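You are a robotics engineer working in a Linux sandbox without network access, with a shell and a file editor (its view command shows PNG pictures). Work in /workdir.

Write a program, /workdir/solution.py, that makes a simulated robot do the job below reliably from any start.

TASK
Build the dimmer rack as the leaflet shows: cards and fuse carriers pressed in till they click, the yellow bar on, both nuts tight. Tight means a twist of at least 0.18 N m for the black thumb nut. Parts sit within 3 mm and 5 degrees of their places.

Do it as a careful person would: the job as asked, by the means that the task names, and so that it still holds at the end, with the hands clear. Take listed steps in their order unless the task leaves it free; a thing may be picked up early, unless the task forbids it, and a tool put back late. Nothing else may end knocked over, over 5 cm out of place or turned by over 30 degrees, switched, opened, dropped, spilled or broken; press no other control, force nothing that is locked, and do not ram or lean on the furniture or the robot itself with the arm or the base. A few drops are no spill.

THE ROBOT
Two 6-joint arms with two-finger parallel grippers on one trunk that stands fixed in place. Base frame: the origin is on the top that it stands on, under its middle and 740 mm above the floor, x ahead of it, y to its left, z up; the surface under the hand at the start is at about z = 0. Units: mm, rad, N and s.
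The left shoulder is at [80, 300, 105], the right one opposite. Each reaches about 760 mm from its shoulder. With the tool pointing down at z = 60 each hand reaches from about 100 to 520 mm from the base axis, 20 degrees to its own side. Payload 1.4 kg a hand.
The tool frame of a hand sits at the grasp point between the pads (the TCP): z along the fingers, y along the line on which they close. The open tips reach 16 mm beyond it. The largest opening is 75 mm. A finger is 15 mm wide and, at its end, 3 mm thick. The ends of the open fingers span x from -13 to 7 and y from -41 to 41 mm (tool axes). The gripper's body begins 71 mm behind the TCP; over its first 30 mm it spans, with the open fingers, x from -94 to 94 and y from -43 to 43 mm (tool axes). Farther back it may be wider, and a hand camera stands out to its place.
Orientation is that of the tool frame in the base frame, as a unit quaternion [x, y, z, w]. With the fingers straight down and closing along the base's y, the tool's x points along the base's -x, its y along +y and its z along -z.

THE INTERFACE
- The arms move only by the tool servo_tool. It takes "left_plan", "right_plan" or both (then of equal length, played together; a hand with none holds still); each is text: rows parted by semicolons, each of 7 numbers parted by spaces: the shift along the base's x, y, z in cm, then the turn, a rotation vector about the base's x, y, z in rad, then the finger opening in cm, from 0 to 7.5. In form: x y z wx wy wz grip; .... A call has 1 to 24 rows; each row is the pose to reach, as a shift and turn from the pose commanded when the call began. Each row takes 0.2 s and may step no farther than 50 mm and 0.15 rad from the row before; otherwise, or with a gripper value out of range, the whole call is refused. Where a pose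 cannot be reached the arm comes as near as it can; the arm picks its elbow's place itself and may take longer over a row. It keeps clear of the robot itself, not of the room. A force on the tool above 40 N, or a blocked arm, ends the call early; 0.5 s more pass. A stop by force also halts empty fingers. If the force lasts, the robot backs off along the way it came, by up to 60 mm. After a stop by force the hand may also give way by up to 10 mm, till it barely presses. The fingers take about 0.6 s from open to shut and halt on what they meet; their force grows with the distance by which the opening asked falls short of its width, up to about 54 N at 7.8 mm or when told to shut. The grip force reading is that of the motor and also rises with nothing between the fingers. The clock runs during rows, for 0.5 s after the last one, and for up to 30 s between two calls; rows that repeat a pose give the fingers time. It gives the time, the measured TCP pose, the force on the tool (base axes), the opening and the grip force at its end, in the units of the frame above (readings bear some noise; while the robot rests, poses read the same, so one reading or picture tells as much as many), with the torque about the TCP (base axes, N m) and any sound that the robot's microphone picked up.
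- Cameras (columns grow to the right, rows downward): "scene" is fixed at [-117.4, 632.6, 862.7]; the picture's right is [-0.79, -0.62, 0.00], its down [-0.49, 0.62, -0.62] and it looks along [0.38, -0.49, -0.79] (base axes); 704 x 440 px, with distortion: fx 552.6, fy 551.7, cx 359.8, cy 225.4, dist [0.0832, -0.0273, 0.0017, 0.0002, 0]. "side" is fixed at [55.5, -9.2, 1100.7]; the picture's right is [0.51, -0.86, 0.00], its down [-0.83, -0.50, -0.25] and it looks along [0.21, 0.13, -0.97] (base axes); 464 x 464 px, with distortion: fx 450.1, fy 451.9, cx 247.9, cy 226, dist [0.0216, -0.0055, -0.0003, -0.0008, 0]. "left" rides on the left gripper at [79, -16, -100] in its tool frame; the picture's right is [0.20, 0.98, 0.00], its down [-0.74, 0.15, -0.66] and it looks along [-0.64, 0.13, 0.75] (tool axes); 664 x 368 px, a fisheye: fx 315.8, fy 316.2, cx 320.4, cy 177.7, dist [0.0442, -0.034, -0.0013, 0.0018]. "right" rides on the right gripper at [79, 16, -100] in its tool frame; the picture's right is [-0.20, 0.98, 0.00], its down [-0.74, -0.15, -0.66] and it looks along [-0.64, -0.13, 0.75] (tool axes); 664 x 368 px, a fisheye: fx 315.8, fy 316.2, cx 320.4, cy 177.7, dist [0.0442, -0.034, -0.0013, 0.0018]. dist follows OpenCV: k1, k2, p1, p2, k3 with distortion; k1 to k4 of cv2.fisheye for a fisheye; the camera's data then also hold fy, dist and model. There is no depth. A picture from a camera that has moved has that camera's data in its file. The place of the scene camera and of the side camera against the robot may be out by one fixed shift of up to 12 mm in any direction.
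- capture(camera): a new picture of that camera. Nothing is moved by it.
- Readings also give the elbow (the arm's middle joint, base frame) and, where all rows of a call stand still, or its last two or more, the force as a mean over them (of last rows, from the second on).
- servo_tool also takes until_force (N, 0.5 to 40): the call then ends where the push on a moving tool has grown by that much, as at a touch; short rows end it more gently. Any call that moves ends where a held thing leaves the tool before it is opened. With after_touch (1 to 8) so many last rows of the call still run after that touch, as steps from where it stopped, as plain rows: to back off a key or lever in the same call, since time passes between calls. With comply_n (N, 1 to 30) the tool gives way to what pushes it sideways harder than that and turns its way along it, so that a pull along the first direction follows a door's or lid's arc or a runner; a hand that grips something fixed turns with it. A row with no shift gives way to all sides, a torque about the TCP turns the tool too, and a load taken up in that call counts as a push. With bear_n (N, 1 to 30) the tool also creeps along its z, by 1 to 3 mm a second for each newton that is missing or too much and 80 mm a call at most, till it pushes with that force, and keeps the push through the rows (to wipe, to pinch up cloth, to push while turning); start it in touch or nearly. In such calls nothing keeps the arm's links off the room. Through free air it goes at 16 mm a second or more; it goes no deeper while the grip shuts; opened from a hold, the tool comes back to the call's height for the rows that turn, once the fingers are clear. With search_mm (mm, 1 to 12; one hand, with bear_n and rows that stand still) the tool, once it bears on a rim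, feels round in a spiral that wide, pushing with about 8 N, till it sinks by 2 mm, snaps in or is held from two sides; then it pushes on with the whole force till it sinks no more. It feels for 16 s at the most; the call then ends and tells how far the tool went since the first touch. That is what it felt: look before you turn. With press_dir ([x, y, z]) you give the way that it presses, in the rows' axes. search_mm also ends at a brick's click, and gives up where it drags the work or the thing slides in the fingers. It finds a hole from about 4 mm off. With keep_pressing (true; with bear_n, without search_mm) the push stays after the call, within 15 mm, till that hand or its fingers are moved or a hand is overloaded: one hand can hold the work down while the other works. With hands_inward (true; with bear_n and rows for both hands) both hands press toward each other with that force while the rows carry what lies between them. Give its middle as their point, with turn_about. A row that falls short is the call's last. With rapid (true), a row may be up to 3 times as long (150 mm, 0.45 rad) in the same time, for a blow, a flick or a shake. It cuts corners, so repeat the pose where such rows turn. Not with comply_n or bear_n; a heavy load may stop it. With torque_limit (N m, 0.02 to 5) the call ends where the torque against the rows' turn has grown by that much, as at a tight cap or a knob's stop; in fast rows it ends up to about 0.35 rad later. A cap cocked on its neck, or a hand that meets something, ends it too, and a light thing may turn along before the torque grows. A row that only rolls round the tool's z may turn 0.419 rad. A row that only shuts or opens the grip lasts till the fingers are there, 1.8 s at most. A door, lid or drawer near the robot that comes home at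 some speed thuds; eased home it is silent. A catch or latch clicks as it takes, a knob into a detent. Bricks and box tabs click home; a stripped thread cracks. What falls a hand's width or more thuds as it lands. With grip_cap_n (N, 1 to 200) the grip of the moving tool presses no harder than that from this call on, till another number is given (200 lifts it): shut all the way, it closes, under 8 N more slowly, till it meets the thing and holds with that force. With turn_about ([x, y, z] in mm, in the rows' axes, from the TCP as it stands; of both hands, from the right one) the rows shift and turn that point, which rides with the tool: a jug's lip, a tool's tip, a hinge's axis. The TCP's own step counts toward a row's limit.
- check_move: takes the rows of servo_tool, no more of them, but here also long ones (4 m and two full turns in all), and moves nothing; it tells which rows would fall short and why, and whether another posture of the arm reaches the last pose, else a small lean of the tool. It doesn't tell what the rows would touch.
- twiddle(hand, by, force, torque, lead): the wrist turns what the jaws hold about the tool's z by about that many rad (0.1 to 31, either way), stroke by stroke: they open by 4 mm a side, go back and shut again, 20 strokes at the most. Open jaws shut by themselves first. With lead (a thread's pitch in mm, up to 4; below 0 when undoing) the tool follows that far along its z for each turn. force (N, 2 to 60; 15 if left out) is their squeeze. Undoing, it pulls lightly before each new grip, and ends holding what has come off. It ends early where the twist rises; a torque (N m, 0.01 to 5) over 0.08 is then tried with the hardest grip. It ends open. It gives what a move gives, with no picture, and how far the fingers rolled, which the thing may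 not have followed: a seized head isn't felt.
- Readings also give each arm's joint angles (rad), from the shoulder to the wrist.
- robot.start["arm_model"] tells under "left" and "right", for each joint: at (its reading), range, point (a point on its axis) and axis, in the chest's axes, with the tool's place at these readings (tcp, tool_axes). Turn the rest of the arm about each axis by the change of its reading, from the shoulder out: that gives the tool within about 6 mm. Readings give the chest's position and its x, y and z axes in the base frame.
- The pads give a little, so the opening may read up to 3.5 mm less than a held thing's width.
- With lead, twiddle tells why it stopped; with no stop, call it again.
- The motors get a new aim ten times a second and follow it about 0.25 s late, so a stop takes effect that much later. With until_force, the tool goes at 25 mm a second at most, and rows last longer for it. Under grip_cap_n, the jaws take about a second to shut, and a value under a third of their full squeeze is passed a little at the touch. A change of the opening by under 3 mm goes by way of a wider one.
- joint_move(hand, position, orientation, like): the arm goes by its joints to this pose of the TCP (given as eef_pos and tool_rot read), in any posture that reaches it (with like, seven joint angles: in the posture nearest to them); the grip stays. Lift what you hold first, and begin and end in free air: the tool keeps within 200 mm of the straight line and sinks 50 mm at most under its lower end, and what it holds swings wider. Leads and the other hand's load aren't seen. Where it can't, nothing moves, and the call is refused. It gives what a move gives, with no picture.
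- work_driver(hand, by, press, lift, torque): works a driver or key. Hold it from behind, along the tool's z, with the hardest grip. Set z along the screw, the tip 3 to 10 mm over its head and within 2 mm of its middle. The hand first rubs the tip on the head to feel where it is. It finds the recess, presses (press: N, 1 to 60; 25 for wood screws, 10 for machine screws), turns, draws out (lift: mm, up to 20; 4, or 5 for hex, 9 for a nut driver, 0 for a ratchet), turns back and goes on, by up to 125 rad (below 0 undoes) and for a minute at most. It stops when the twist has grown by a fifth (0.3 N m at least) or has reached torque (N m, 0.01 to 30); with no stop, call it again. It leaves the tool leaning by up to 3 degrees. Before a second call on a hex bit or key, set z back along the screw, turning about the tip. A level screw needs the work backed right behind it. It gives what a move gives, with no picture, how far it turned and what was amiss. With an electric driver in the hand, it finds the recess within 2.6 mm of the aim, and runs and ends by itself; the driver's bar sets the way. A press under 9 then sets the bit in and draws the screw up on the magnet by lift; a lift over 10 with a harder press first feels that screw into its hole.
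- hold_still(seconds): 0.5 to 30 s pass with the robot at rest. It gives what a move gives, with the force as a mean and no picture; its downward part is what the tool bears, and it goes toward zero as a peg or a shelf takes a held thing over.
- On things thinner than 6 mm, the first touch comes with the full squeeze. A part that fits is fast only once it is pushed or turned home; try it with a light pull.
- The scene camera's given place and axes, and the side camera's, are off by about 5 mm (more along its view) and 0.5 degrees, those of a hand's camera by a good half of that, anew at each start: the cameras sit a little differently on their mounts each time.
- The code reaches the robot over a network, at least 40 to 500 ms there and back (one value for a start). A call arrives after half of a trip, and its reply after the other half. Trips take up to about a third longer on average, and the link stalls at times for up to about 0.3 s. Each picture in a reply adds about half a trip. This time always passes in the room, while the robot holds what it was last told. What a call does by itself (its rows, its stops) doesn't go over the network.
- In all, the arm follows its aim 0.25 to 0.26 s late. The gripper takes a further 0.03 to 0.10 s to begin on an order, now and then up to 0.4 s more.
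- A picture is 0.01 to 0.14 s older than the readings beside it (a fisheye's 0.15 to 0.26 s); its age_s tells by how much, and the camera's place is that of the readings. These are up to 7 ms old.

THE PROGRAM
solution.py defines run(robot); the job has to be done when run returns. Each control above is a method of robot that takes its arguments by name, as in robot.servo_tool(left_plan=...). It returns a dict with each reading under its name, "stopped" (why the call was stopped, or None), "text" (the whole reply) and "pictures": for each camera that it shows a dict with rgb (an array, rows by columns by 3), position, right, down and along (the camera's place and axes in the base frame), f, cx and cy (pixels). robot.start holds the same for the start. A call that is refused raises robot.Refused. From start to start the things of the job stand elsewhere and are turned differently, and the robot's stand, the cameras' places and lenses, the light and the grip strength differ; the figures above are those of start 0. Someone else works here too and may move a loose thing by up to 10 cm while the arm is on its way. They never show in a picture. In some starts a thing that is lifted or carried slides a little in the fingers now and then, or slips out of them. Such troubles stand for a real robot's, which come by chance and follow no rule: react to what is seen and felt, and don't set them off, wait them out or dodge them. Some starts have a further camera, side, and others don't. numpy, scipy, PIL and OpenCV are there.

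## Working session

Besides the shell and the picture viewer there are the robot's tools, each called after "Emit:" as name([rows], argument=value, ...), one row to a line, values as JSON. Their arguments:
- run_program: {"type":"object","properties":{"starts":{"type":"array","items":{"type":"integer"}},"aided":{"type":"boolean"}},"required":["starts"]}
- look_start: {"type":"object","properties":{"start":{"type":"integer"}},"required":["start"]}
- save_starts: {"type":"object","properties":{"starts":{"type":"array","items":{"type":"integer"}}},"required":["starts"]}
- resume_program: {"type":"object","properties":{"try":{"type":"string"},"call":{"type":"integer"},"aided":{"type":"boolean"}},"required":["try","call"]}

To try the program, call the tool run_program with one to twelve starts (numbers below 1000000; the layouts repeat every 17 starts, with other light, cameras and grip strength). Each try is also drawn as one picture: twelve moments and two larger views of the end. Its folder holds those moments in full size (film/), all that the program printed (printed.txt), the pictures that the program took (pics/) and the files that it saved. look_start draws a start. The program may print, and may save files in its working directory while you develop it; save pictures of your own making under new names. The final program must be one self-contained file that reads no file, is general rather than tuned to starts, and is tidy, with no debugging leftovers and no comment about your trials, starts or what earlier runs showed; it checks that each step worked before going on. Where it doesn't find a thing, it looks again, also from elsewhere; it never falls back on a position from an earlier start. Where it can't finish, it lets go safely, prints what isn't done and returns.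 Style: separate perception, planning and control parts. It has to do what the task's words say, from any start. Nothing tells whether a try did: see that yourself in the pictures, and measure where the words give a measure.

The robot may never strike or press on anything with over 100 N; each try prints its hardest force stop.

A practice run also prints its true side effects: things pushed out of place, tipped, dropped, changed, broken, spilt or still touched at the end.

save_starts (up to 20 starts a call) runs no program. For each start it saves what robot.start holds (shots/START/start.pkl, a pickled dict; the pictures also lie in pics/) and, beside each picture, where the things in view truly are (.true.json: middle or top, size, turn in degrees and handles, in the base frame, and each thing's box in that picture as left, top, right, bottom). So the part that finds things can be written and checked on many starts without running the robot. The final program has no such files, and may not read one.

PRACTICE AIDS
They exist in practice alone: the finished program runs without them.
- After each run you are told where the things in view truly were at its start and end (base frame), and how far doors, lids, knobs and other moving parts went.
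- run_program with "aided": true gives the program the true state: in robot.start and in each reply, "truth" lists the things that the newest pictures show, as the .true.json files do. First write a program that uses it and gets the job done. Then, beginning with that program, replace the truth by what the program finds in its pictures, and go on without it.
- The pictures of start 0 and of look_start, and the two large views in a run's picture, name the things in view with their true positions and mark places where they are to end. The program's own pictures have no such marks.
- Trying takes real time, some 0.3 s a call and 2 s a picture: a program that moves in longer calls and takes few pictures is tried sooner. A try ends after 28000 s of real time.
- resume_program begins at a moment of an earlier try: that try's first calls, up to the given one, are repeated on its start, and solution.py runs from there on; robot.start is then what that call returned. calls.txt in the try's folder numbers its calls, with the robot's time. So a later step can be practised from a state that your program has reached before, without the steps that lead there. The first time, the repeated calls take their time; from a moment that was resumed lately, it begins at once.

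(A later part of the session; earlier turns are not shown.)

```bash
cd /workdir && cat dev/ex6.py dev/exlib.py
```

```text
def wiggle(arm,T,heights,radii,per=6,yaw=0.,tilt=0.):
    k=np.arange(len(heights));a=2*math.pi*k/per+np.random.uniform(0,6.3)
    st=np.c_[radii*np.cos(a),radii*np.sin(a),heights,0*a,0*a,yaw*radii*np.sin(a*.62+1)]
    return arm.send(arm.joints(T@small(st)@inv(arm.hold)))
def experiment(self,arm,place,T,hands):
    sc,part=self.scene,arm.load;rng=np.random.default_rng(5);checkpoint(self,place)
    rel=lambda:six(inv(T)@sc.pose_of(part))*[1,1,1,57,57,57]-[0,0,place.rim,0,0,0]
    yaw=1/104 if part.kind=='bar' else 0
    log('EX tool z',arm.tool[:3,2],arm.q)
    for trial in range(18):
        mode=trial%6;R=moved(T,place.rim*EZ)
        if mode==0: arm.line(moved(R,-5*EZ)@inv(arm.hold),8.)
        elif mode==5:
            arm.line(moved(R,-1*EZ)@inv(arm.hold),8.);log('EX   touch',rel())
            if arm.send([arm.aimed_q]*2,search_mm=4,bear_n=4,press_dir=[0,0,-1]) is None: arm.aim=arm.read
        else:
            depth,rad={1:(4,2.5),2:(4,5),3:(6,4),4:(2.5,4)}[mode]
            h=np.interp(np.arange(24),[0,3,12,23],[3,0,-depth*.7,-depth]);r=np.interp(np.arange(24),[0,3,16,19,23],[1.5,2,rad,rad,0.5])
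            wiggle(arm,R,h,r,yaw=yaw)
        log('EX mode',mode,'at',rel(),'F',arm.force)
        arm.line(moved(R,-6*EZ)@inv(arm.hold),10.)
        log('EX      then',rel(),'F',arm.force,[t for t in true_of(part.kind.split()[0]) if t[0][2]>45])
        arm.line(moved(R,7*EZ)@inv(arm.hold),15.)
        self.hover(arm,moved(R,5*EZ),hands)
    raise SystemError('done')
Job.experiment=experiment
np.set_printoptions(precision=2,suppress=True,linewidth=200)
K=np.array([80,80,80,10,10,10.])
class X:
    def __init__(s,robot,h,name):
        s.robot,s.h,s.name=robot,h,name;s.f=open('dev.txt','w');s.r=robot.start;s.T0=s.T=s.aim=s.pose();s.open=0
    def pose(s): return pose(Rotation.from_quat(s.r[s.h+'_tool_rot']).as_matrix(),s.r[s.h+'_eef_pos'])
    @property
    def q(s): return inverse(s.h,s.T)[0]
    def show(s,tag):
        r,h=s.r,s.h;T=s.T=s.pose()
        tr=[(t['centre'],t.get('yaw'),t.get('tilt')) for t in r.get('truth',[]) if s.name in t['name'] and np.linalg.norm(np.array(t['centre'])-T[:3,3])<130]
        odd={k:v for k,v in r.items() if not k.startswith(('left_','right_','chest')) and k not in('pictures','text','truth','time','stopped','arm_model') and 'allow' not in k}
        print(tag,'t',r['time'],'d',T[:3,3]-s.T0[:3,3],np.degrees(rotvec(T[:3,:3]@s.T0[:3,:3].T)),'F',r[h+'_force'],r.get(h+'_mean force'),'M',r[h+'_ft_torque'],'gap',r[h+'_finger_gap'],r['stopped'] or '',odd or '',tr,file=s.f,flush=True)
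    def log(s,*a): print(*a,file=s.f,flush=True)
    def send(s,rows,tag,**kw):
        rows=np.array(rows)
        n=np.c_[(rows[:,:3,3]-s.aim[:3,3])/10,rotvec(rows[:,:3,:3]@s.aim[:3,:3].T),np.full(len(rows),s.open/10)]
        s.r=s.robot.servo_tool(**{s.h+'_plan':';'.join(' '.join('%.4f'%v for v in row) for row in n)},**kw);s.aim=rows[-1];s.show(tag)
    def goq(s,q,n,tag,rest=2,**kw):
        q0=inverse(s.h,s.aim)[0];qs=np.r_[np.linspace(q0,q,n+1)[1:],np.tile(q,(rest,1))]
        s.send(forward(s.h,qs),tag,**kw)
    def give(s,q,force,point,torque=np.zeros(3)):
        p,axes,tool=arm_chain(s.h,q);piv=np.array([ARM_BASE[s.h],p[0],p[1],p[2],p[3],p[3]])
        return ((np.cross(apply(tool,point)-piv,force)/1000+torque)*axes).sum(-1)/K
    def resync(s):
        F=np.array(s.r.get(s.h+'_mean force') or s.r[s.h+'_force']);M=np.array(s.r[s.h+'_ft_torque'])
        s.aim=forward(s.h,s.q+s.give(s.q,-F,np.zeros(3),-M))
```

```bash
cd /workdir && cat src/a_base.py src/g_control.py
```

```text
import functools
import math

import cv2
import numpy as np
from scipy import ndimage
from scipy.sparse.csgraph import dijkstra
from scipy.spatial import ConvexHull
from scipy.spatial.transform import Rotation

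# =====================================================================================
# Geometry helpers (mm, rad; poses are 4 x 4 matrices)
# =====================================================================================

EX, EY, EZ = np.eye(3)
ORIGIN = np.eye(4)
HANDS = ("left", "right")


def other_hand(hand):
    return "right" if hand == "left" else "left"


def unit(v):
    v = np.asarray(v, float)
    return v / np.maximum(np.linalg.norm(v, axis=-1, keepdims=True), 1e-12)


def rot(vector):
    return Rotation.from_rotvec(np.asarray(vector, float)).as_matrix()


def rotvec(matrix):
    return Rotation.from_matrix(matrix).as_rotvec()


def pose(R=np.eye(3), p=(0.0, 0.0, 0.0)):
    R, p = np.asarray(R, float), np.asarray(p, float)
    T = np.zeros(np.broadcast_shapes(R.shape[:-2], p.shape[:-1]) + (4, 4))
    T[..., :3, :3], T[..., :3, 3], T[..., 3, 3] = R, p, 1.0
    return T


def shift(x=0.0, y=0.0, z=0.0):
    return pose(p=(x, y, z))


def spin(axis, angle):
    return pose(rot(np.multiply.outer(angle, axis)))


def inv(T):
    R = np.swapaxes(T[..., :3, :3], -1, -2)
    return pose(R, -(R @ T[..., :3, 3:])[..., 0])


def apply(T, points):
    """Points (n x 3) moved by a pose, or by each of a stack of poses."""
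    points = np.asarray(points, float)
    if points.ndim == 1:
        return T[..., :3, :3] @ points + T[..., :3, 3]
    return points @ np.swapaxes(T[..., :3, :3], -1, -2) + T[..., None, :3, 3]


def moved(T, by):
    """The pose shifted along the axes that it is given in."""
    return pose(T[..., :3, :3], T[..., :3, 3] + by)


def small(step):
    """The pose for a shift and a rotation vector, given as six numbers."""
    step = np.asarray(step, float)
    return pose(rot(step[..., 3:].reshape(-1, 3)).reshape(step.shape[:-1] + (3, 3)), step[..., :3])


def six(T):
    return np.concatenate([T[..., :3, 3], rotvec(T[..., :3, :3].reshape(-1, 3, 3)).reshape(T.shape[:-2] + (3,))], -1)


def frame(z, y_hint):
    """Axes with the given z and a y as near to the hint as can be."""
    z = unit(z)
    x = unit(np.cross(y_hint, z))
    return np.stack([x, np.cross(z, x), np.broadcast_to(z, x.shape)], axis=-1)


def gap_between(A, B):
    """Distance and angle between two poses."""
    cosine = ((A[..., :3, :3] * B[..., :3, :3]).sum(axis=(-1, -2)) - 1) / 2
    return np.linalg.norm(A[..., :3, 3] - B[..., :3, 3], axis=-1), np.arccos(np.clip(cosine, -1, 1))


def blend(A, B, share):
    turn = rotvec(B[:3, :3] @ A[:3, :3].T)
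    share = np.asarray(share, float)
    return pose(rot(np.multiply.outer(share, turn)) @ A[:3, :3],
                A[:3, 3] + np.multiply.outer(share, B[:3, 3] - A[:3, 3]))


# =====================================================================================
# Arm kinematics. Both arms use one convention: yaw, three pitches, wrist yaw, roll.
# =====================================================================================

ARM_BASE = {"left": np.array([60.0, 300.0, 105.0]), "right": np.array([60.0, -300.0, 105.0])}
SHOULDER_OUT, UPPER_ARM, FOREARM, WRIST_LINK = 20.0, 264.0, (245.0, 60.0), 74.0
WRIST_TO_TCP = np.array([44.0, 0.0, 166.3])
TOOL_AT_ZERO = np.array([[0.0, 0.0, 1.0], [0.0, 1.0, 0.0], [-1.0, 0.0, 0.0]])
JOINT_LOW = np.array([-2.5, -1.5359, -1.5359, -1.5359, -1.5359, -2.0595])
JOINT_HIGH = np.array([2.5, 2.0595, 1.4835, 1.5359, 1.5359, 2.0595])


def axis_turn(axis, angle):
    c, s = np.cos(angle), np.sin(angle)
    i, j = (axis + 1) % 3, (axis + 2) % 3
    R = np.zeros(np.shape(angle) + (3, 3))
    R[..., axis, axis], R[..., i, i], R[..., j, j], R[..., i, j], R[..., j, i] = 1.0, c, c, -s, s
    return R


def arm_chain(hand, q):
    """Shoulder, elbow, forearm end and wrist points, the joint axes and the tool's pose."""
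    q = np.asarray(q, float)
    R1 = axis_turn(2, q[..., 0])
    R2 = R1 @ axis_turn(1, q[..., 1])
    R3 = R2 @ axis_turn(1, q[..., 2])
    R4 = R3 @ axis_turn(1, q[..., 3])
    R5 = R4 @ axis_turn(2, q[..., 4])
    tool = R5 @ axis_turn(0, q[..., 5]) @ TOOL_AT_ZERO
    shoulder = ARM_BASE[hand] + SHOULDER_OUT * R1[..., 0]
    elbow = shoulder + UPPER_ARM * R2[..., 2]
    fore = elbow + FOREARM[0] * R3[..., 0] + FOREARM[1] * R3[..., 2]
    wrist = fore + WRIST_LINK * R4[..., 0]
    points = np.stack([shoulder, elbow, fore, wrist], axis=-2)
    axes = np.stack([R1[..., 2], R1[..., 1], R1[..., 1], R1[..., 1], R4[..., 2], R5[..., 0]], axis=-2)
    return points, axes, pose(tool, wrist + tool @ WRIST_TO_TCP)


def forward(hand, q):
    return arm_chain(hand, q)[2]


def inverse(hand, T):
    """Joint angles for tool poses, and their least distance from a joint's end (below 0: out of reach)."""
    R = T[..., :3, :3]
    wrist = T[..., :3, 3] - R @ WRIST_TO_TCP - ARM_BASE[hand]
    yaw = np.arctan2(wrist[..., 1], wrist[..., 0])
    M = axis_turn(2, -yaw) @ R @ TOOL_AT_ZERO.T
    wrist_yaw = np.arcsin(np.clip(M[..., 1, 0], -1, 1))
    pitch = np.arctan2(-M[..., 2, 0], M[..., 0, 0])
    pitch = np.where(pitch < -2.0, pitch + 2 * math.pi, pitch)
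    roll = np.arctan2(-M[..., 1, 2], M[..., 1, 1])
    out = np.hypot(wrist[..., 0], wrist[..., 1]) - SHOULDER_OUT - WRIST_LINK * np.cos(pitch)
    up = wrist[..., 2] + WRIST_LINK * np.sin(pitch)
    span, fore = np.hypot(out, up), math.hypot(*FOREARM)
    cosine = (span ** 2 - UPPER_ARM ** 2 - fore ** 2) / (2 * UPPER_ARM * fore)
    bend = np.arccos(np.clip(cosine, -1, 1))
    shoulder = np.arctan2(out, up) - np.arctan2(fore * np.sin(bend), UPPER_ARM + fore * np.cos(bend))
    elbow = bend - math.atan2(FOREARM[0], FOREARM[1])
    q = np.stack([yaw, shoulder, elbow, pitch - shoulder - elbow, wrist_yaw, roll], axis=-1)
    margin = np.minimum(q - JOINT_LOW, JOINT_HIGH - q).min(axis=-1)
    return q, np.minimum(margin, np.where(cosine > 0.9, 3.0 * (0.96 - cosine), 1.0))


def gravity_torques(hand, q):
    """The torques (N m) with which the arm's own weight loads its joints."""
    points, axes, tool = arm_chain(hand, q)
    shoulder, elbow, fore, wrist = np.moveaxis(points, -2, 0)
    weights = [(11.8, (shoulder + elbow) / 2), (9.8, (elbow + fore) / 2), (3.9, fore), (3.9, wrist),
               (7.8, apply(tool, (30.0, 0.0, -100.0)))]
    levers = [sum(weight * (at - pivot) for weight, at in weights[first:]) for pivot, first in
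              zip((shoulder, shoulder, elbow, fore, wrist, wrist), (0, 0, 1, 3, 4, 4))]
    return (np.cross(np.stack(levers, axis=-2), -EZ) * axes).sum(axis=-1) / 1000


# =====================================================================================
# Control: rows for the arms, in true poses
# =====================================================================================

ROW_MM, ROW_RAD, ROWS_A_CALL = 44.0, 0.13, 24
STIFFNESS = np.array([80.0, 80.0, 80.0, 10.0, 10.0, 10.0])
STICTION = np.radians([0.25, 0.4, 0.45, -0.45, 0.45, 0.45])


class Trouble(Exception):
    """A step has not worked; the job looks again and tries anew."""


class Lost(Trouble):
    """A part isn't where it was."""

    def __init__(self, part):
        super().__init__("the %s isn't where it was" % part.kind)
        self.part = part


class Arm:
    """One arm: its last readings, what it was told last, and what it holds."""

    def __init__(self, robot, hand, model, arms):
        self.robot, self.hand, self.model, self.arms = robot, hand, model, arms
        self.opening, self.offsets, self.clicks = FULL_OPENING, [np.zeros(3)], 0
        self.load = self.hold = self.held_by = None
        self.take(robot.start)
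        self.aim = self.read

    def take(self, reply):
        R = Rotation.from_quat(reply[self.hand + "_tool_rot"]).as_matrix()
        self.raw, self.gap = pose(R, reply[self.hand + "_eef_pos"]), reply[self.hand + "_finger_gap"]
        self.force = np.array(reply.get(self.hand + "_mean force", reply[self.hand + "_force"]))
        self.torque = np.array(reply[self.hand + "_ft_torque"])

    @property
    def read(self):
        return moved(self.raw, -np.mean(self.offsets[-4:], axis=0))

    @property
    def q(self):
        return inverse(self.hand, self.read)[0]

    @property
    def tool(self):
        return self.model.tool(self.q)

    @property
    def aimed_q(self):
        return inverse(self.hand, self.aim)[0]

    @property
    def aimed_tool(self):
        return self.model.tool(self.aimed_q)

    def picture(self):
        """Takes a picture; the camera's place in it is a finer reading of the hand than the usual one."""
        picture = self.robot.capture(camera=self.hand)["pictures"][self.hand]
        axes = Rotation.from_matrix(np.array([picture[key] for key in ("right", "down", "along")]).T).as_matrix()
        read = pose(axes, picture["position"]) @ inv(MOUNT[self.hand])
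        offset = self.raw[:3, 3] - read[:3, 3]
        if np.linalg.norm(offset) < 4:
            self.offsets.append(offset)
        self.raw = moved(read, np.mean(self.offsets[-4:], axis=0))
        return picture

    def send(self, rows, **options):
        """Plays rows of joint readings. Gives the reason why the arm was stopped, or None."""
        for first in range(0, len(rows), ROWS_A_CALL):
            poses = forward(self.hand, np.array(rows[first:first + ROWS_A_CALL]))
            numbers = np.c_[(poses[:, :3, 3] - self.aim[:3, 3]) / 10, rotvec(poses[:, :3, :3] @ self.aim[:3, :3].T),
                            np.full(len(poses), self.opening / 10)]
            plan = ";".join(" ".join("%.4f" % value for value in row) for row in numbers)
            reply = self.robot.servo_tool(**{self.hand + "_plan": plan}, **options)
            for arm in self.arms.values():
                arm.take(reply)
            self.clicks += any(sound in str(reply.get("heard")) for sound in ("snap", "click"))
            self.aim = self.read if reply["stopped"] else poses[-1]
            if reply["stopped"]:
                return reply["stopped"]
        return None

    def follow(self, path, pace=1.0, rest=1, **options):
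        """Goes through joint readings, easing in and out; pace is a share of the highest usual speed."""
        path = np.concatenate([joint_line(a, b, 0.01) for a, b in zip(np.r_[[self.aimed_q], path], path)])
        poses = forward(self.hand, path)
        distance, angle = gap_between(poses[:-1], poses[1:])
        way = np.r_[0, np.cumsum(np.maximum(distance / ROW_MM, angle / ROW_RAD) / pace + 1e-9)]
        count = int(way[-1]) + 2
        steps = np.minimum(np.minimum(np.arange(count), np.arange(count)[::-1]) + 1, 2.0)
        marks = np.r_[np.cumsum(steps) / steps.sum(), np.ones(rest)] * way[-1]
        return self.send(np.stack([np.interp(marks, way, q) for q in path.T], 1), **options)

    def joints(self, poses):
        q, margin = self.model.joints(poses)
        if np.min(margin) < -0.02:
            raise Trouble("the %s hand can't reach that far" % self.hand)
        return np.clip(q, JOINT_LOW + 0.004, JOINT_HIGH - 0.004)

    def line(self, T, speed=100.0, **options):
        """Takes the tool straight to a true pose, at so many mm a second."""
        return self.follow(self.joints(blend(self.aimed_tool, T, np.linspace(0, 1, 9)[1:])),
                           0.2 * speed / ROW_MM, **options)

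    def settle(self, T, tolerance=1.0, tries=3):
        """Makes up for the joints' friction till the tool rests at a true pose, or touches something."""
        for _ in range(tries):
            distance, angle = gap_between(self.tool, T)
            log('         settle', self.tool[:3, 3] - T[:3, 3])  # DEV
            if distance < tolerance and angle < 0.012 * tolerance or np.linalg.norm(self.force) > 3.5:
                break
            self.aim = self.read
            self.line(T, 40.0)

    def centre(self, T):
        """Goes to a true pose nearby and shakes the joints' friction off, so that they rest where they are told to."""
        q, start = self.joints(T), self.aimed_q
        steps = int(np.abs(q - start).max() / 0.02) + 1
        rows = np.r_[np.linspace(start, q, steps + 1)[1:], q + np.outer(1.7 * (-0.8) ** np.arange(8), STICTION), [q]]
        self.send(np.clip(rows, JOINT_LOW + 0.004, JOINT_HIGH - 0.004))
        log('         centre', self.tool[:3, 3] - T[:3, 3], np.degrees(rotvec(self.tool[:3, :3] @ T[:3, :3].T)))  # DEV
        if np.linalg.norm(self.force) < 3.5:
            self.aim = blend(self.aim, self.read, 0.7)

    def push(self, force):
        """Bears straight down on what the fingertips touch, by straining each joint just as much as that takes."""
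        points, axes, tool = arm_chain(self.hand, self.q)
        pivots = np.r_[[ARM_BASE[self.hand]], points, points[3:]]
        strain_ = (np.cross(apply(tool, 9.0 * EZ) - pivots, -force / 1000 * EZ) * axes).sum(axis=1) / STIFFNESS
        q = np.clip(self.q + strain_, JOINT_LOW + 0.004, JOINT_HIGH - 0.004)
        return self.follow([q], 0.2, rest=3)

    def grip(self, opening, **options):
        self.opening = float(np.clip(opening, 0, FULL_OPENING))
        return self.send([self.aimed_q] * 2, **options)
```

```bash
cd /workdir && cat src/h_job.py
```

```text
# =====================================================================================
# The job, part 1: getting about and looking
# =====================================================================================


def slab(top):
    return [(Body([box((-330, 420), (-700, 700), (-10, top), ANY, traced=False)]), ORIGIN)]


def bench_points(x, y, step):
    points = np.array([(a, b, 15.0) for a in np.arange(*x, step) for b in np.arange(*y, step)])
    return points[FIXTURE.distance(points + 25 * EZ) > 5]


class Looker:
    """Moves the arms through free air and keeps the scene up to date."""

    def __init__(self, robot):
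        self.scene = Scene(robot)
        self.arms, self.rng = self.scene.arms, self.scene.rng

    def balls(self, arm):
        balls = gripper_balls(arm.hand, round(max(arm.gap, arm.opening)))
        return np.r_[balls, load_balls(arm.load.kind, arm.hold)] if arm.load else balls

    def travel(self, arm, goal, opening=None):
        """Takes an arm to joint readings; the other one makes way if it has to and can."""
        other, arm.opening = self.arms[other_hand(arm.hand)], arm.opening if opening is None else opening
        obstacles = self.scene.obstacles(arm.hand)
        if not other.load and arm_clearance(arm.model, joint_line(arm.aimed_q, goal), self.balls(arm),
                                            other.model.things(other.q, other.gap), 50.0)[-1] < 45:
            self.park(other)
            obstacles = self.scene.obstacles(arm.hand)
        path = plan_path(arm.model, arm.aimed_q, goal, self.balls(arm), obstacles, self.rng)
        if path is None:
            raise Trouble("there is no free way for the %s arm" % arm.hand)
        if arm.follow(path, 0.7 if arm.load else 1.0, rest=2):
            raise Trouble("the %s arm was stopped on its way" % arm.hand)

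    def travel_to(self, arm, tool, opening=None):
        self.travel(arm, arm.model.joints(tool)[0], opening)

    def park(self, arm):
        if np.abs(arm.aimed_q - REST).max() > 0.1:
            path = plan_path(arm.model, arm.aimed_q, REST, self.balls(arm), self.scene.obstacles(arm.hand), self.rng)
            if path is None or arm.follow(path):
                raise Trouble("the %s arm can't draw back" % arm.hand)

    def view_options(self, arm, sight, keep_clear=()):
        scene = self.scene
        obstacles = scene.obstacles(arm.hand)
        return plan_views(arm.model, arm.q, sight, scene.lens[arm.hand], scene.free_cells(arm.hand, FULL_OPENING),
                          gripper_balls(arm.hand, FULL_OPENING), obstacles + list(keep_clear),
                          [t for t in obstacles if not any(t is u for u in scene.unseen)], self.rng)

    def note(self, sight, view):
        sight.note(view.camera, view.lens, self.scene.free_cells(view.hand, view.stances[view.hand][1]),
                   self.scene.things() + view.robot_parts[3:])

    def gather(self, sight, count, arms, take=None):
        """Takes so many views of a sight, each from where it adds most."""
        views = []
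        for _ in range(count):
            options = sorted(((gain, arm.hand, q) for arm in arms for gain, q in self.view_options(arm, sight)[:3]),
                             key=lambda option: -option[0])
            for _, hand, q in options[:3]:
                try:
                    self.travel(self.arms[hand], q, FULL_OPENING)
                except Trouble:
                    continue
                views.append((take or self.scene.look)(hand))
                self.note(sight, views[-1])
                break
        return views

    def survey(self):
        """Finds the fixture from high up, then the parts from nearer by."""
        scene, views = self.scene, []
        for arm in self.arms.values():
            arm.follow([REST])
        scene.unseen = slab(175) + [(Body([box((170, 900), (-700, 700), (0, 300), ANY, traced=False),
                                          box((-900, 900), (-900, -470), (0, 900), ANY, traced=False)]), ORIGIN)]
        for _ in range(3):
            for arm, side in zip(self.arms.values(), (1, -1)):
                sight = Sight(bench_points((-170, 171), (-250, 451), 40.0) * (1, side, 1), 380.0)
                views += self.gather(sight, 3, [arm], scene.snap)
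                self.park(arm)
            if scene.calibrate(views):
                break
        else:
            raise Trouble("the kitting board isn't to be seen")
        scene.unseen = slab(125) + [(LEAFLET, shift(265, y)) for y in (-110, 90)]
        sight = Sight(bench_points((-300, 201), (-540, 521), 30.0), 300.0)
        for view in views:
            self.note(sight, view)
        for arm in self.arms.values():
            views += self.gather(sight, 6, [arm])
            self.park(arm)
            sight_fingers([view for view in views if view.hand == arm.hand], arm.model)
            arm.model.refit()
        scene.find_missing(views)
        scene.unseen = []

    def search(self, kind, near=None):
        """Looks for missing parts till one of a kind is found: near a place first, then all over the bench."""
        scene, arms = self.scene, [arm for arm in self.arms.values() if not arm.load]
        scene.unseen, wanted = slab(125), scene.missing()[kind]
        boxes = [(BENCH_LOW, BENCH_HIGH, 8)] * 2
        if near is not None:
            boxes.insert(0, (near - (150, 150, 400), near + (150, 150, 400), 4))
        try:
            for low, high, count in boxes:
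                low, high = np.maximum(low, BENCH_LOW), np.minimum(high, BENCH_HIGH)
                sight = Sight(bench_points((low[0], high[0]), (low[1], high[1]), 30.0), 280.0)
                scene.find_missing(self.gather(sight, count, arms), low, high)
                if scene.missing()[kind] < wanted:
                    return
        finally:
            scene.unseen = []
        raise Trouble("a %s is nowhere to be seen" % kind)

    def watch(self, arm, points, normals, distance, keep_clear=()):
        """Puts the free hand's camera where it sees best what the working hand's camera doesn't."""
        helper, sight = self.arms[other_hand(arm.hand)], Sight(points, distance, normals)
        sight.note(arm.tool @ arm.model.mount, self.scene.lens[arm.hand], self.scene.free_cells(arm.hand, arm.gap), [])
        return self.gather(sight, 1, [helper]) if not keep_clear else self.gather(sight, 1, [helper])


# =====================================================================================
# The job, part 2: handling the parts
# =====================================================================================


class Place:
    """Where a part belongs. Above that: where it meets the rim of its hole, and where it rests before it is pressed
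    or screwed home. Also how far the hand draws back from it."""

    def __init__(self, name, kind, T, rim, rest, back=35.0):
        self.name, self.kind, self.T, self.rim, self.rest, self.back = name, kind, T, rim, rest, back
        self.rise = rim + (9.0 if kind == "nut" else 14.0)


PLACES = ([Place("card %d" % (k + 1), kind, shift(SLOT_X, SLOT_Y[k], SEAT_Z), GUIDE_TOP - SEAT_Z - 8, 6.5) for k, kind in
           ((2, "control card"), (0, "power card"), (1, "triac card"), (3, "triac card"), (4, "triac card"))]
          + [Place("fuse carrier %d" % (k + 1), "fuse carrier", shift(x, y, SOCKET_TOP - 22), 22.0, 6.5)
             for k, (x, y) in enumerate(SOCKETS)]
          + [Place("bar", "bar", shift(STUDS[0][0], 0, RACK_TOP), STUD_TOP - RACK_TOP, 0.0)]
          + [Place("nut %d" % (k + 1), "nut", shift(x, y, RACK_TOP + 10.5), STUD_TOP - RACK_TOP - 10.5, 6.0, 14.0)
             for k, (x, y) in enumerate(STUDS)])


def squared(hold, grip):
    """A part's pose in the hand once the pads have centred and aligned it."""
    line, middle = hold[:3, :3] @ grip[:3, 1], apply(hold, apply(grip, (0, 0, 9.0)))
    return shift(*middle * (1, 0, 1)) @ pose(rot(np.cross(line, EY))) @ shift(*-middle) @ hold


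def hold_information(hold, slide, twist):
    """How firmly a held part's pose is known, if it may have slid and twisted so much between the pads."""
    to_tool = shift(z=-9.0) @ hold
    lever = np.array([six(to_tool @ small(1e-3 * row) @ inv(to_tool)) for row in np.eye(6)]).T / 1e-3
    return lever.T @ np.diag(np.array([slide, 0.7, slide, 0.02, twist, 0.02]) ** -2.0) @ lever


class Job(Looker):
    def route_for(self, part, place):
        scene, arm, grips = self.scene, self.scene.holder(part), GRIPS[part.kind]
        obstacles = scene.things([part])
        if arm:
            grips = grips.plus(inv(arm.hold), *arm.held_by)
            starts = {hand: np.r_[np.full(len(grips.T) - 1, np.inf), 0 if hand == arm.hand else np.inf] for hand in HANDS}
        else:
            picks = {hand: Choices(scene.models[hand], grips, part.T[None], grips.cost, obstacles) for hand in HANDS}
            starts = {hand: picks[hand].by_grip for hand in HANDS}
        route = plan_route(scene.models, grips, starts, place, obstacles, self.rng)
        if route:
            route.part, route.pick = part, None if arm else picks[route.hand].tool_for(route.grip)
        return route

    def take(self, arm, part, tool, grips, grip):
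        """Closes the fingers on a part that lies about or that the other hand holds."""
        scene, width = self.scene, grips.width[grip]
        G, planned = inv(scene.pose_of(part)) @ tool, scene.middle_of(part)
        self.travel_to(arm, tool @ backed(BACK_OFF), width + FINGER_PLAY)
        if not scene.locate(part, [scene.look(arm.hand)], 1.0, 0.02):
            raise Lost(part)
        if np.linalg.norm(scene.middle_of(part) - planned) > 6:
            raise Trouble("the %s has moved" % part.kind)
        T = scene.pose_of(part)
        arm.line(T @ G @ backed(REACH + 6), 80.0)
        arm.settle(T @ G @ backed(REACH + 6), 1.0)
        if arm.line(T @ G, 25.0, until_force=12):
            arm.line(arm.tool @ backed(BACK_OFF), 60.0)
            raise Trouble("the fingers met something on their way to the %s" % part.kind)
        arm.settle(T @ G, 0.8)
        hold = squared(inv(arm.tool) @ T, G)
        arm.grip(0.0)
        log('      gripped', part.kind, 'width', width, 'gap', arm.gap, 'off', six(inv(T @ G) @ arm.tool) * [1, 1, 1, 57, 57, 57])  # DEV
        if width > 5 and not -4.5 < arm.gap - width < 2.5 or width < 5 and arm.gap > 5:
            arm.grip(max(width, arm.gap) + FINGER_PLAY)
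            arm.line(arm.tool @ backed(BACK_OFF), 60.0)
            raise Trouble("the fingers didn't get the %s" % part.kind)
        giver = scene.holder(part)
        if giver:
            self.let_go(giver, FINGER_PLAY, BACK_OFF)
        arm.load, arm.hold, arm.held_by = part, hold, (width, grips.fits[grip])
        if not giver:
            arm.line(moved(arm.aimed_tool, LIFT * EZ), 50.0)
        self.check_hold(arm)

    def check_hold(self, arm, views=None, slide=1.5, twist=0.05):
        part = arm.load
        part.information = hold_information(arm.hold, slide, twist)
        if not self.scene.locate(part, views or [self.scene.look(arm.hand)], 0.2, 0.003):
            raise Lost(part)

    def let_go(self, arm, play, back):
        part = arm.load
        part.T, arm.load = self.scene.pose_of(part), None
        arm.grip(arm.held_by[0] + play)
        arm.line(arm.aimed_tool @ backed(back), 60.0)

    def pass_over(self, route):
        giver, taker = self.arms[route.hand], self.arms[other_hand(route.hand)]
        self.travel_to(giver, route.tool)
        self.check_hold(giver)
        G = route.grips.T[route.grip] @ inv(route.tool) @ route.take_tool
        self.take(taker, route.part, self.scene.pose_of(route.part) @ G, route.grips, route.take)

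    def lay(self, route):
        arm, part = self.arms[route.hand], route.part
        T = route.tool @ arm.hold
        self.travel_to(arm, moved(route.tool, LIFT * EZ))
        self.check_hold(arm)
        arm.line(moved(T, 6 * EZ) @ inv(arm.hold), 60.0)
        arm.settle(moved(T, 6 * EZ) @ inv(arm.hold), 1.0)
        arm.line(moved(T, -0.5 * EZ) @ inv(arm.hold), 15.0, until_force=8)
        self.let_go(arm, FINGER_PLAY, BACK_OFF)
        if not self.scene.locate(part, [self.scene.look(arm.hand)], 2.0, 0.05):
            raise Lost(part)

    def line_up(self, arm, place, T):
        """Brings a held part over its place and the other hand's camera to it. Gives the hands that watch."""
        scene, part = self.scene, arm.load
        self.travel_to(arm, moved(T, place.rise * EZ) @ inv(arm.hold))
        skin = SKINS[part.kind][0]
        low = np.flatnonzero((skin.points[:, 2] < 40) & (abs(skin.normals[:, 2]) < 0.5))[::3]
        P = scene.pose_of(part)
        scene.unseen = [(body, moved(B, -drop * EZ)) for body, B in arm.model.things(arm.q, arm.gap)
                        for drop in (place.rise / 2, place.rise)]
        views = self.watch(arm, apply(P, skin.points[low]), skin.normals[low] @ P[:3, :3].T, 200.0)
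        scene.unseen = []
        self.check_hold(arm, views + [scene.look(arm.hand)], 3.0, 0.1)
        return [arm.hand] + [view.hand for view in views]

    def hover(self, arm, T, hands):
        """Holds a part still at a pose, as the cameras see it."""
        for _ in range(3):
            arm.centre(T @ inv(arm.hold))
            self.check_hold(arm, [self.scene.look(hand) for hand in hands], 1.0, 0.03)
            off = apply(inv(T) @ self.scene.pose_of(arm.load), arm.load.body.corners) - arm.load.body.corners
            log('      hover', six(inv(T) @ self.scene.pose_of(arm.load)) * [1, 1, 1, 57, 57, 57])  # DEV
            if np.abs(off).max() < 1.8:
                break

    def fit(self, route, place):
        scene, arm, part = self.scene, self.arms[route.hand], route.part
        T = route.tool @ arm.hold
        hands = self.line_up(arm, place, T)
        self.hover(arm, moved(T, (place.rim + 5) * EZ), hands)
        self.experiment(arm, place, T, hands)

    def install(self, place):
        """Takes one step after the other till a part of the right kind is in its place."""
        scene = self.scene
        for _ in range(8):
            checkpoint(self, place)  # DEV
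            held = [arm.load for arm in self.arms.values() if arm.load]
            parts = held or [part for part in scene.parts if part.kind == place.kind and not part.place]
            if not parts:
                self.search(place.kind)
                continue
            routes = [route for route in (self.route_for(part, place if part.kind == place.kind else None)
                                          for part in parts) if route]
            if not routes:
                raise Trouble("there is no way to get a %s to its place" % place.kind)
            route = min(routes, key=lambda route: route.cost)
            log('  route', route.part.kind, scene.middle_of(route.part), 'held' if held else 'pick', route.hand, route.action, 'cost %.1f' % route.cost, describe(route.grips, route.grip), route.action == 'pass' and describe(route.grips, route.take), route.tool[:3, 3])  # DEV
            if not held:
                self.take(self.arms[route.hand], route.part, route.pick, route.grips, route.grip)
            elif route.action == "pass":
                self.pass_over(route)
            elif route.action == "lay":
                self.lay(route)
            else:
                return self.fit(route, place)
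        raise Trouble("the %s doesn't get to its place" % place.kind)

    def build(self):
        self.survey()
        for place in PLACES:
            log('PLACE', place.name)  # DEV
            for _ in range(3):
                try:
                    self.install(place)
                    break
                except Lost as lost:
                    log('LOST', lost.part.kind)  # DEV
                    near, arm = self.scene.middle_of(lost.part), self.scene.holder(lost.part)
                    if arm:
                        arm.load = None
                    self.scene.parts.remove(lost.part)
                    try:
                        self.search(lost.part.kind, near)
                    except Trouble as trouble:
                        log('TROUBLE', trouble)  # DEV
                except Trouble as trouble:
                    log('TROUBLE', trouble)  # DEV
        for arm in self.arms.values():
            self.park(arm)


def run(robot):
    Job(robot).build()
```

```bash
cd /workdir && cat src/f_plan.py src/f_plan2.py
```

```text
# =====================================================================================
# Planning, part 1: clearance, paths and places to look from
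# =====================================================================================

TRAVEL_MARGIN = 18.0
REST = np.array([0.0, -0.62, -0.3, 1.3, 0.0, 0.0])
JOINT_COST = np.array([1.0, 1.0, 0.8, 0.5, 0.5, 0.4])
LINK_BALLS = np.array([(0, 0.62, 42), (0, 0.8, 42), (0, 1.0, 50), (1, 0.2, 46), (1, 0.4, 42), (1, 0.6, 42), (1, 0.8, 42),
                       (1, 1.0, 48), (2, 0.5, 42), (2, 1.0, 38), (3, 1.0, 42)])


def ball_clearance(centres, radii, obstacles, within):
    """The least distance of each row of balls from the obstacles, at most the given bound."""
    best = np.full(len(centres), within, np.float32)
    for group in (radii < 6, radii >= 6):
        if group.any() and len(centres):
            points, size = np.float32(centres[:, group]), np.float32(radii[group])
            reach = within + size.max()
            low, high = points.min(axis=1) - reach, points.max(axis=1) + reach
            for body, T in obstacles:
                middle = apply(T, body.middle)
                near = np.flatnonzero(np.linalg.norm(middle - np.clip(middle, low, high), axis=1) < body.radius)
                if len(near):
                    local = (points[near] - np.float32(T[:3, 3])) @ np.float32(T[:3, :3])
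                    best[near] = np.minimum(best[near], (body.distance(local, reach) - size).min(axis=1))
    return best


def arm_clearance(model, q, balls, obstacles, within=30.0):
    """The same for an arm at some joint readings, with balls that ride on its tool."""
    starts, ends, _, tool = link_ends(model.hand, q + model.bend(q))
    link, share = LINK_BALLS[:, 0].astype(int), LINK_BALLS[:, 1:2]
    centres = np.concatenate([apply(tool, balls[:, :3]), starts[:, link] * (1 - share) + ends[:, link] * share], 1)
    return ball_clearance(apply(model.base, centres), np.r_[balls[:, 3], LINK_BALLS[:, 2]], obstacles, within)


def joint_line(a, b, step=0.035):
    return np.linspace(a, b, int(np.linalg.norm((b - a) * JOINT_COST) / step) + 2)


def plan_path(model, start, goal, balls, obstacles, rng):
    """Joint readings along a way that keeps clear; near its ends it may be as tight as they are."""
    ends = np.array([start, goal])
    end_room, end_tools = arm_clearance(model, ends, balls, obstacles), model.tool(ends)

    def is_free(a, b):
        line = joint_line(a, b)
        away = [np.add(*np.multiply(gap_between(model.tool(line), T), [[1], [80]])) for T in end_tools]
        needed = np.minimum(TRAVEL_MARGIN, np.min([room - 1.5 + 0.12 * d for room, d in zip(end_room, away)], 0))
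        return (arm_clearance(model, line, balls, obstacles, TRAVEL_MARGIN + 1) >= needed).all()

    nodes, known = ends, {}
    for count in (0, 60, 150, 300):
        share = np.clip(rng.uniform(-0.4, 1.4, (count, 1)), 0, 1)
        more = start + share * (goal - start) + rng.uniform(0.1, 1.2, (count, 1)) * (
            rng.normal(0, 0.25, (count, 6)) / JOINT_COST + (0, -0.4, -0.15, 0, 0, 0))
        more = np.clip(more, JOINT_LOW + 0.08, JOINT_HIGH - 0.08)
        more = more[(abs(more[:, 4]) < WRIST_LIMIT) & (model.joints(model.tool(more))[1] > 0.02)] if count else more
        if len(more):
            nodes = np.r_[nodes, more[arm_clearance(model, more, balls, obstacles) > TRAVEL_MARGIN]]
        for _ in range(80):
            lengths = np.linalg.norm((nodes[:, None] - nodes) * JOINT_COST, axis=2) + 0.1
            for (i, j), free in known.items():
                lengths[i, j] = lengths[j, i] = lengths[i, j] * free
            total, before = dijkstra(lengths, indices=1, return_predecessors=True)
            if not np.isfinite(total[0]):
                break
            route = [0]
            while route[-1] != 1:
                route.append(before[route[-1]])
            for i, j in zip(route, route[1:]):
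                if (i, j) not in known:
                    known[i, j] = is_free(nodes[i], nodes[j])
                if not known[i, j]:
                    break
            else:
                return nodes[route]
    return None


class Sight:
    """Points that are to be seen, and how well the views so far pin each of them down."""

    def __init__(self, points, distance, normals=None):
        self.points, self.distance, self.normals = np.asarray(points, float), distance, normals
        self.information = np.tile(np.eye(3) / 4, (len(self.points), 1, 1))

    def quality(self, cameras, lens, free_cells):
        """How well each camera would show each point if nothing but its own fingers were in the way."""
        seen = apply(inv(cameras), self.points)
        pixels, span = lens.project(seen), np.linalg.norm(seen, axis=-1)
        column, row = np.moveaxis(np.clip(pixels // 2, 0, np.array(free_cells.shape[::-1]) - 1).astype(int), -1, 0)
        rays = (self.points - cameras[:, None, :3, 3]) / span[..., None]
        facing = np.clip(-1.5 * (rays * (EZ if self.normals is None else self.normals)).sum(axis=-1), 0, 1)
        return free_cells[row, column] * facing * np.minimum(self.distance / span, 1.15) ** 2, rays, span

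    def unhidden(self, camera, rays, span, things):
        return cast(things, camera[:3, 3], rays)[0] > span - 3

    def gain(self, quality, rays):
        doubt = np.linalg.inv(self.information)
        across = np.trace(doubt, axis1=1, axis2=2) - np.einsum("...pi,pij,...pj->...p", rays, doubt, rays)
        return np.log1p(quality * across).mean(axis=-1)

    def note(self, camera, lens, free_cells, things):
        quality, rays, span = (a[0] for a in self.quality(camera[None], lens, free_cells))
        quality = quality * self.unhidden(camera, rays, span, things)
        self.information += quality[:, None, None] * (np.eye(3) - rays[:, :, None] * rays[:, None])


def plan_views(model, now, sight, lens, free_cells, balls, obstacles, things, rng):
    """Joint readings from which the camera adds most to the sight, the best first, with their gains."""
    count = 5000
    doubt = np.trace(np.linalg.inv(sight.information), axis1=1, axis2=2)
    aims = sight.points[rng.choice(len(doubt), count, p=doubt / doubt.sum())]
    rays = unit(rng.normal(0, 1, (count, 3)) * (1, 1, 0.5) - 1.1 * EZ)
    clear = lens.cell_rays[free_cells & (lens.cell_rays[..., 2] > 0.85)]
    turns = frame(rays, rng.normal(0, 1, (count, 3))) @ np.swapaxes(frame(rng.choice(clear, count), EY), 1, 2)
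    cameras = pose(turns, aims - rays * sight.distance * rng.uniform(0.85, 1.5, (count, 1)))
    q, margin = model.joints(cameras @ inv(model.mount))
    usable = np.flatnonzero((margin > 0.07) & (abs(q[:, 0]) < 1.7) & (rays[:, 2] < -0.1))[:500]
    q, cameras = q[usable], cameras[usable]
    if not len(q):
        return []
    free = np.flatnonzero(arm_clearance(model, q, balls, obstacles, TRAVEL_MARGIN + 1) > TRAVEL_MARGIN)
    q, cameras = q[free], cameras[free]
    quality, rays, span = sight.quality(cameras, lens, free_cells)
    handy = 1 / (1 + 0.08 * np.linalg.norm((q - now) * JOINT_COST, axis=1))
    ranked = []
    for k in np.argsort(-sight.gain(quality, rays) * handy)[:20]:
        gain = sight.gain(quality[k] * sight.unhidden(cameras[k], rays[k], span[k], things), rays[k])
        ranked.append((gain * handy[k], q[k]))
    return sorted(ranked, key=lambda pair: -pair[0])


# =====================================================================================
# Planning, part 2: grips, and ways to change the grip on the way to a part's place
# =====================================================================================

BACK_OFF, FINGER_PLAY, RELEASE_PLAY, LIFT = 45.0, 16.0, 6.0, 40.0
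HANDOVER_COST, LAY_COST = 1.5, 2.0


def fan(low, high, step=10):
    return np.radians(np.arange(low, high + 1, step))


def backed(distances):
    return pose(p=np.multiply.outer(distances, -EZ))


def grip_sites(kind):
    """Where the fingers may close: middle, line of closing, width, way in, angles off that way,
    how far the tips pass the middle, cost, and whether the part can be fitted in this grip."""
    if kind == "fuse carrier":
        return [((0, 0, 31), EY, 16.0, -EZ, fan(0, 180, 7.5), (2, 4.5, 7), 0.0, True),
                ((0, 0, 12), EY, 7.0, -EZ, fan(60, 180, 15), (3, 5), 0.8, False)]
    if kind == "nut":
        return [((0, 0, 10), EY, 26.0, -EZ, fan(0, 15, 7.5), (4, 6), 0.0, True),
                ((0, 0, 10), EY, 26.0, -EZ, fan(30, 180, 15), (3, 5.5), 0.2, False)]
    if kind == "bar":
        return ([((0, y, 5), EX, 14.0, -EZ, fan(-50, 50), (0, 2.5), abs(y) / 40, True) for y in (-30, -15, 0, 15, 30)]
                + [((0, y, 5), EZ, 10.0, EX, fan(-180, 150, 30), (3,), 1.0, False) for y in (-30, 30)])
    sites = [(HANDLE + x * EX, EY, 2 * HANDLE_HALF[1], -EZ, fan(-90, 90), (2, 4, 6, 9), abs(x) / 40, True)
             for x in (-8, 0, 8)]
    sites.append((HANDLE, EX, 2 * HANDLE_HALF[0], -EZ, fan(-90, 90), (3, 6, 9), 0.6, True))
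    for side in (1, -1):
        sites += [((x, 7 * side, 79), EZ, 2.0, -side * EY, fan(-45, 45, 15), (1, 3.5), 0.6, False)
                  for x in (-42, -26, 45)]
        sites += [((43 * side, 0, z), EY, 2.0, -side * EX, fan(-60, 60, 15), (4, 10), 0.7, False)
                  for z in (20, 40, 60)]
    return sites + [((x, 0, 15), EY, 2.0, EZ, fan(-45, 45, 15), (5,), 0.9, False) for x in (24, 40)]


class Grips:
    """Grips on a kind of part: the tool's pose in the part's axes, width, cost, and fitness for the last step."""

    def __init__(self, kind, T, width, cost, fits):
        self.kind, self.T, self.width, self.cost, self.fits = kind, T, width, cost, fits
        turns = {"bar": 2, "fuse carrier": 24, "nut": 24}.get(kind, 1)
        self.symmetry = spin(EZ, np.arange(turns) * 2 * math.pi / turns)

    @classmethod
    def of(cls, kind):
        """All grips in which the gripper can come in without touching the part."""
        rows = []
        for middle, line, width, way, angles, depths, cost, fits in grip_sites(kind):
            for angle in angles:
                z = rot(line * angle) @ way
                rows += [(pose(frame(z, side * line), middle + (depth - REACH) * z), width,
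                          cost + 0.06 * (max(depths) - depth), fits and abs(angle) < 1.2)
                         for depth in depths for side in (1, -1)]
        T, width, cost, fits = (np.array(column) for column in zip(*rows))
        free = np.ones(len(T), bool)
        for value in np.unique(width):
            for play, backs in ((2.5, (-3, 0)), (FINGER_PLAY, (-3, 0, 8, 16, 30))):
                balls, tools = gripper_balls(None, value + play), T[width == value] @ backed(backs)[:, None]
                room = SHAPES[kind].distance(apply(tools, balls[:, :3])) - balls[:, 3]
                free[width == value] &= room.min(axis=(0, 2)) > 0.5
        return cls(kind, T[free], width[free], cost[free], fits[free])

    def plus(self, T, width, fits):
        """These grips and, last, one that a hand has now."""
        return Grips(self.kind, np.r_[self.T, [T]], np.r_[self.width, width], np.r_[self.cost, 0], np.r_[self.fits, fits])


GRIPS = {kind: Grips.of(kind) for kind in SHAPES}
OUTLINES = {kind: np.r_[skins[0].points[::2], SHAPES[kind].edge[::3]] for kind, skins in SKINS.items()}


def load_balls(kind, hold):
    return np.c_[apply(hold, OUTLINES[kind]), np.zeros(len(OUTLINES[kind]))]


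def strain(margin):
    """The cost of working near a joint's end."""
    return np.where(margin > 0.025, 1.5 * np.exp(-np.maximum(margin, 0) / 0.12), np.inf)


def squeeze(room):
    """The cost of working near an obstacle."""
    return np.where(room > 0.8, 2.0 * np.exp(-np.maximum(room, 0) / 3.0), np.inf)


class Choices:
    """The grips that an arm can have on a part at some poses, coming in along the fingers or from above with it.
    For each, the cheapest first: number of the grip and of the pose, the tool's pose, and the cost."""

    def __init__(self, model, grips, poses, costs, obstacles, place_costs=0.0,
                 rise=LIFT, back=BACK_OFF, play=FINGER_PLAY):
        usable = np.flatnonzero(np.isfinite(costs))
        tools = poses[:, None, None] @ grips.symmetry[:: 1 if len(poses) == 1 else 3][:, None] @ grips.T[usable]
        place, _, grip = (index.ravel() for index in np.indices(tools.shape[:3]))
        tools, grip = tools.reshape(-1, 4, 4), usable[grip]
        balls = gripper_balls(None, 10.0)[::5]
        aloft = (tools[:, 2, :3] @ balls[:, :3].T + tools[:, 2, 3:] - balls[:, 3]).min(axis=1) > 0
        tools, grip, place = tools[aloft], grip[aloft], place[aloft]
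        ways = np.concatenate([tools @ backed(np.linspace(0, back, 4))[:, None],
                               [moved(tools, rise * share * EZ) for share in (0.5, 1)]])
        cost = (costs[grip] + np.broadcast_to(place_costs, len(poses))[place]
                + strain(model.joints(ways[[0, 3, 5]])[1].min(axis=0)))
        order = np.lexsort((cost, place))
        rank = np.arange(len(order)) - np.searchsorted(place[order], place[order])
        order = order[(rank < 1200 / len(poses)) & np.isfinite(cost[order])]
        for width in np.unique(grips.width[grip[order]]):
            some, balls = order[grips.width[grip[order]] == width], gripper_balls(model.hand, width + play)
            room = np.full(len(some), 15.0)
            for way, extra in zip(ways, (0, 0, back / 25, back / 12, 0, 2)):
                live = room > 0.8
                room[live] = np.minimum(room[live], arm_clearance(
                    model, model.joints(way[some[live]])[0], balls, obstacles, 15.0) - extra)
            cost[some] += squeeze(room)
        order = order[np.isfinite(cost[order])]
        order = order[np.argsort(cost[order])]
        self.grip, self.tool, self.cost = grip[order], tools[order], cost[order]
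        self.by_grip, self.by_place = np.full(len(costs), np.inf), np.full(len(poses), np.inf)
        np.minimum.at(self.by_grip, self.grip, self.cost)
        np.minimum.at(self.by_place, place[order], self.cost)

    def tool_for(self, grip):
        return self.tool[np.argmax(self.grip == grip)]


def cheapest(costs, count):
    """The numbers of a spread of the lowest costs."""
    order = np.argsort(costs)[:min(np.isfinite(costs).sum(), 5 * count)]
    return order[np.unique((np.linspace(0, 1, count) ** 1.5 * (len(order) - 1)).astype(int))] if len(order) else order


def crossing_grips(grips, taker, give_costs, take_costs):
    """Pairs of grips that two hands can have at once: cost, both grips, and the taker's pose from the giver's."""
    symmetry, pairs = grips.symmetry[::3] if grips.kind in ROUND else grips.symmetry, []
    for give in cheapest(give_costs, 30):
        takes = cheapest(take_costs, 24)
        relative = (inv(grips.T[give]) @ symmetry[:, None] @ grips.T[takes]).reshape(-1, 4, 4)
        takes, room = np.tile(takes, len(symmetry)), np.full(len(relative), 25.0)
        for width in np.unique(grips.width[takes]):
            some, balls = grips.width[takes] == width, gripper_balls(taker, width + FINGER_PLAY)
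            for back, away in ((0, 0), (20, 0), (BACK_OFF, 0), (0, 20), (0, BACK_OFF)):
                things = gripper_things(backed(away), grips.width[give] + FINGER_PLAY) + [(CAMERA_ARM, backed(away))]
                room[some] = np.minimum(room[some], ball_clearance(
                    apply(relative[some] @ backed(back), balls[:, :3]), balls[:, 3], things, 25.0))
        costs = give_costs[give] + take_costs[takes] + squeeze(room / 3)
        pairs += [(cost, give, take, X) for cost, take, X in zip(costs, takes, relative) if np.isfinite(cost)]
    return sorted(pairs, key=lambda pair: pair[0])


def find_handover(models, giver, grips, give_costs, take_costs, obstacles, rng):
    """Where one hand passes a part to the other: cost, both grips and both tool poses. None if nowhere."""
    taker, options = other_hand(giver), []
    tools = models[giver].tool(rng.uniform(JOINT_LOW + 0.25, JOINT_HIGH - 0.25, (25000, 6)) * (0.7, 1, 1, 1, 0.85, 1))
    middle = (models[giver].base[:3, 3] + models[taker].base[:3, 3]) / 2 + (290, 0, 255)
    tools = tools[(abs(tools[:, :3, 3] - middle) < (120, 190, 75)).all(axis=1)]
    ends = backed((0, BACK_OFF))[:, None]
    own = strain(models[giver].joints(tools @ ends)[1].min(axis=0))
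    for cost, give, take, X in crossing_grips(grips, taker, give_costs, take_costs)[:120]:
        total = cost + own + strain(models[taker].joints(tools @ X @ ends)[1].min(axis=0))
        options += [(total[k], give, take, tools[k], tools[k] @ X) for k in np.argsort(total)[:5]
                    if np.isfinite(total[k])]
    for option in sorted(options, key=lambda option: option[0])[:150]:
        _, give, take, give_tool, take_tool = option
        give_q, take_q = (models[hand].joints(T @ ends[:, 0])[0] for hand, T in ((giver, give_tool), (taker, take_tool)))
        balls = np.r_[gripper_balls(giver, 20.0), load_balls(grips.kind, inv(grips.T[give]))]
        links = models[giver].things(give_q[0], 0.0)[4:]
        if (arm_clearance(models[giver], give_q, balls, obstacles + models[taker].things(take_q[0], 0.0)[4:]).min() > 25
                and arm_clearance(models[taker], take_q, gripper_balls(taker, 40.0), obstacles + links).min() > 25):
            return option
    return None


RESTING_TURNS = {"power card": (89,), "control card": (81.4,), "triac card": (87,),
                 "fuse carrier": (90,), "nut": (0,), "bar": (0,)}


def resting_poses(kind, obstacles, rng):
    """Poses in which a part can be laid down, with room around it and wholly on the board or on the mat."""
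    body, count = SHAPES[kind], 1500
    turns = axis_turn(2, rng.uniform(0, 2 * math.pi, count)) @ axis_turn(
        0, np.radians(rng.choice(RESTING_TURNS[kind], count)))
    poses = pose(turns, rng.uniform((-260, -480, 0), (130, 480, 0), (count, 3))) @ shift(*-body.middle)
    points = apply(poses, OUTLINES[kind][::3]) * (1, 1, 0)
    level = np.ptp(np.c_[above_floor(points * (1.05, 1.02, 0)), above_floor(points * (0.95, 0.98, 0))], axis=1) == 0
    roomy = ball_clearance(points + 22 * EZ, np.zeros(points.shape[1]), obstacles, 14.0) > 12
    return moved(poses, -above_floor(apply(poses, body.corners)).min(axis=1)[:, None] * EZ)[level & roomy][:120]


class Route:
    """How a part gets on: the hand and grip that it starts with, and what that hand does with it next
    ("fit", "lay" or "pass") at which tool pose. For a pass, the other hand's grip and tool pose."""

    def __init__(self, cost, hand, grips, grip, action, tool, take=None, take_tool=None):
        self.cost, self.hand, self.grips, self.grip = cost, hand, grips, grip
        self.action, self.tool, self.take, self.take_tool = action, tool, take, take_tool


def plan_route(models, grips, starts, place, obstacles, rng):
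    """The cheapest route from grips that the hands can start with (their costs) to a part's place.
    Without a place, the part is only to be laid aside. None if there is no route."""
    def direct(action, ends, extra):
        totals = {hand: starts[hand] + ends[hand].by_grip + extra for hand in HANDS}
        return [Route(total.min(), hand, grips, total.argmin(), action, ends[hand].tool_for(total.argmin()))
                for hand, total in totals.items() if np.isfinite(total.min())]

    def passed(ends, extra):
        found = {hand: find_handover(models, hand, grips, starts[hand], ends[other_hand(hand)].by_grip, obstacles, rng)
                 for hand in HANDS if np.isfinite(starts[hand].min() + ends[other_hand(hand)].by_grip.min())}
        return [Route(f[0] + extra, hand, grips, f[1], "pass", f[3], f[2], f[4]) for hand, f in found.items() if f]

    def good(bound):
        return any(route.cost < bound for route in routes)

    routes, fits = [], {}
    if place:
        fits = {hand: Choices(models[hand], grips, place.T[None], np.where(grips.fits, grips.cost, np.inf), obstacles,
                              0.0, place.rise, place.back, RELEASE_PLAY) for hand in HANDS}
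        routes = direct("fit", fits, 0.0)
        if not good(HANDOVER_COST + 1.2):
            routes += passed(fits, HANDOVER_COST)
    if not good(LAY_COST + 2.5):
        stations = resting_poses(grips.kind, obstacles, rng)
        worth = np.full(len(stations), 10.0)
        for hand in fits if len(stations) else ():
            onward = np.minimum(fits[hand].by_grip, grips.cost + HANDOVER_COST + fits[other_hand(hand)].by_grip.min() + 1)
            worth = np.minimum(worth, Choices(models[hand], grips, stations, onward, obstacles).by_place)
        for costs in ({h: np.where(np.isfinite(starts[h]), 0, np.inf) for h in HANDS}, dict.fromkeys(HANDS, grips.cost)):
            if len(stations):
                lays = {hand: Choices(models[hand], grips, stations, costs[hand], obstacles, worth) for hand in HANDS}
                routes += direct("lay", lays, LAY_COST)
                if good(10.0):
                    break
        else:
            routes += passed(lays, LAY_COST + HANDOVER_COST) if len(stations) else []
    return min(routes, key=lambda route: route.cost, default=None)
```

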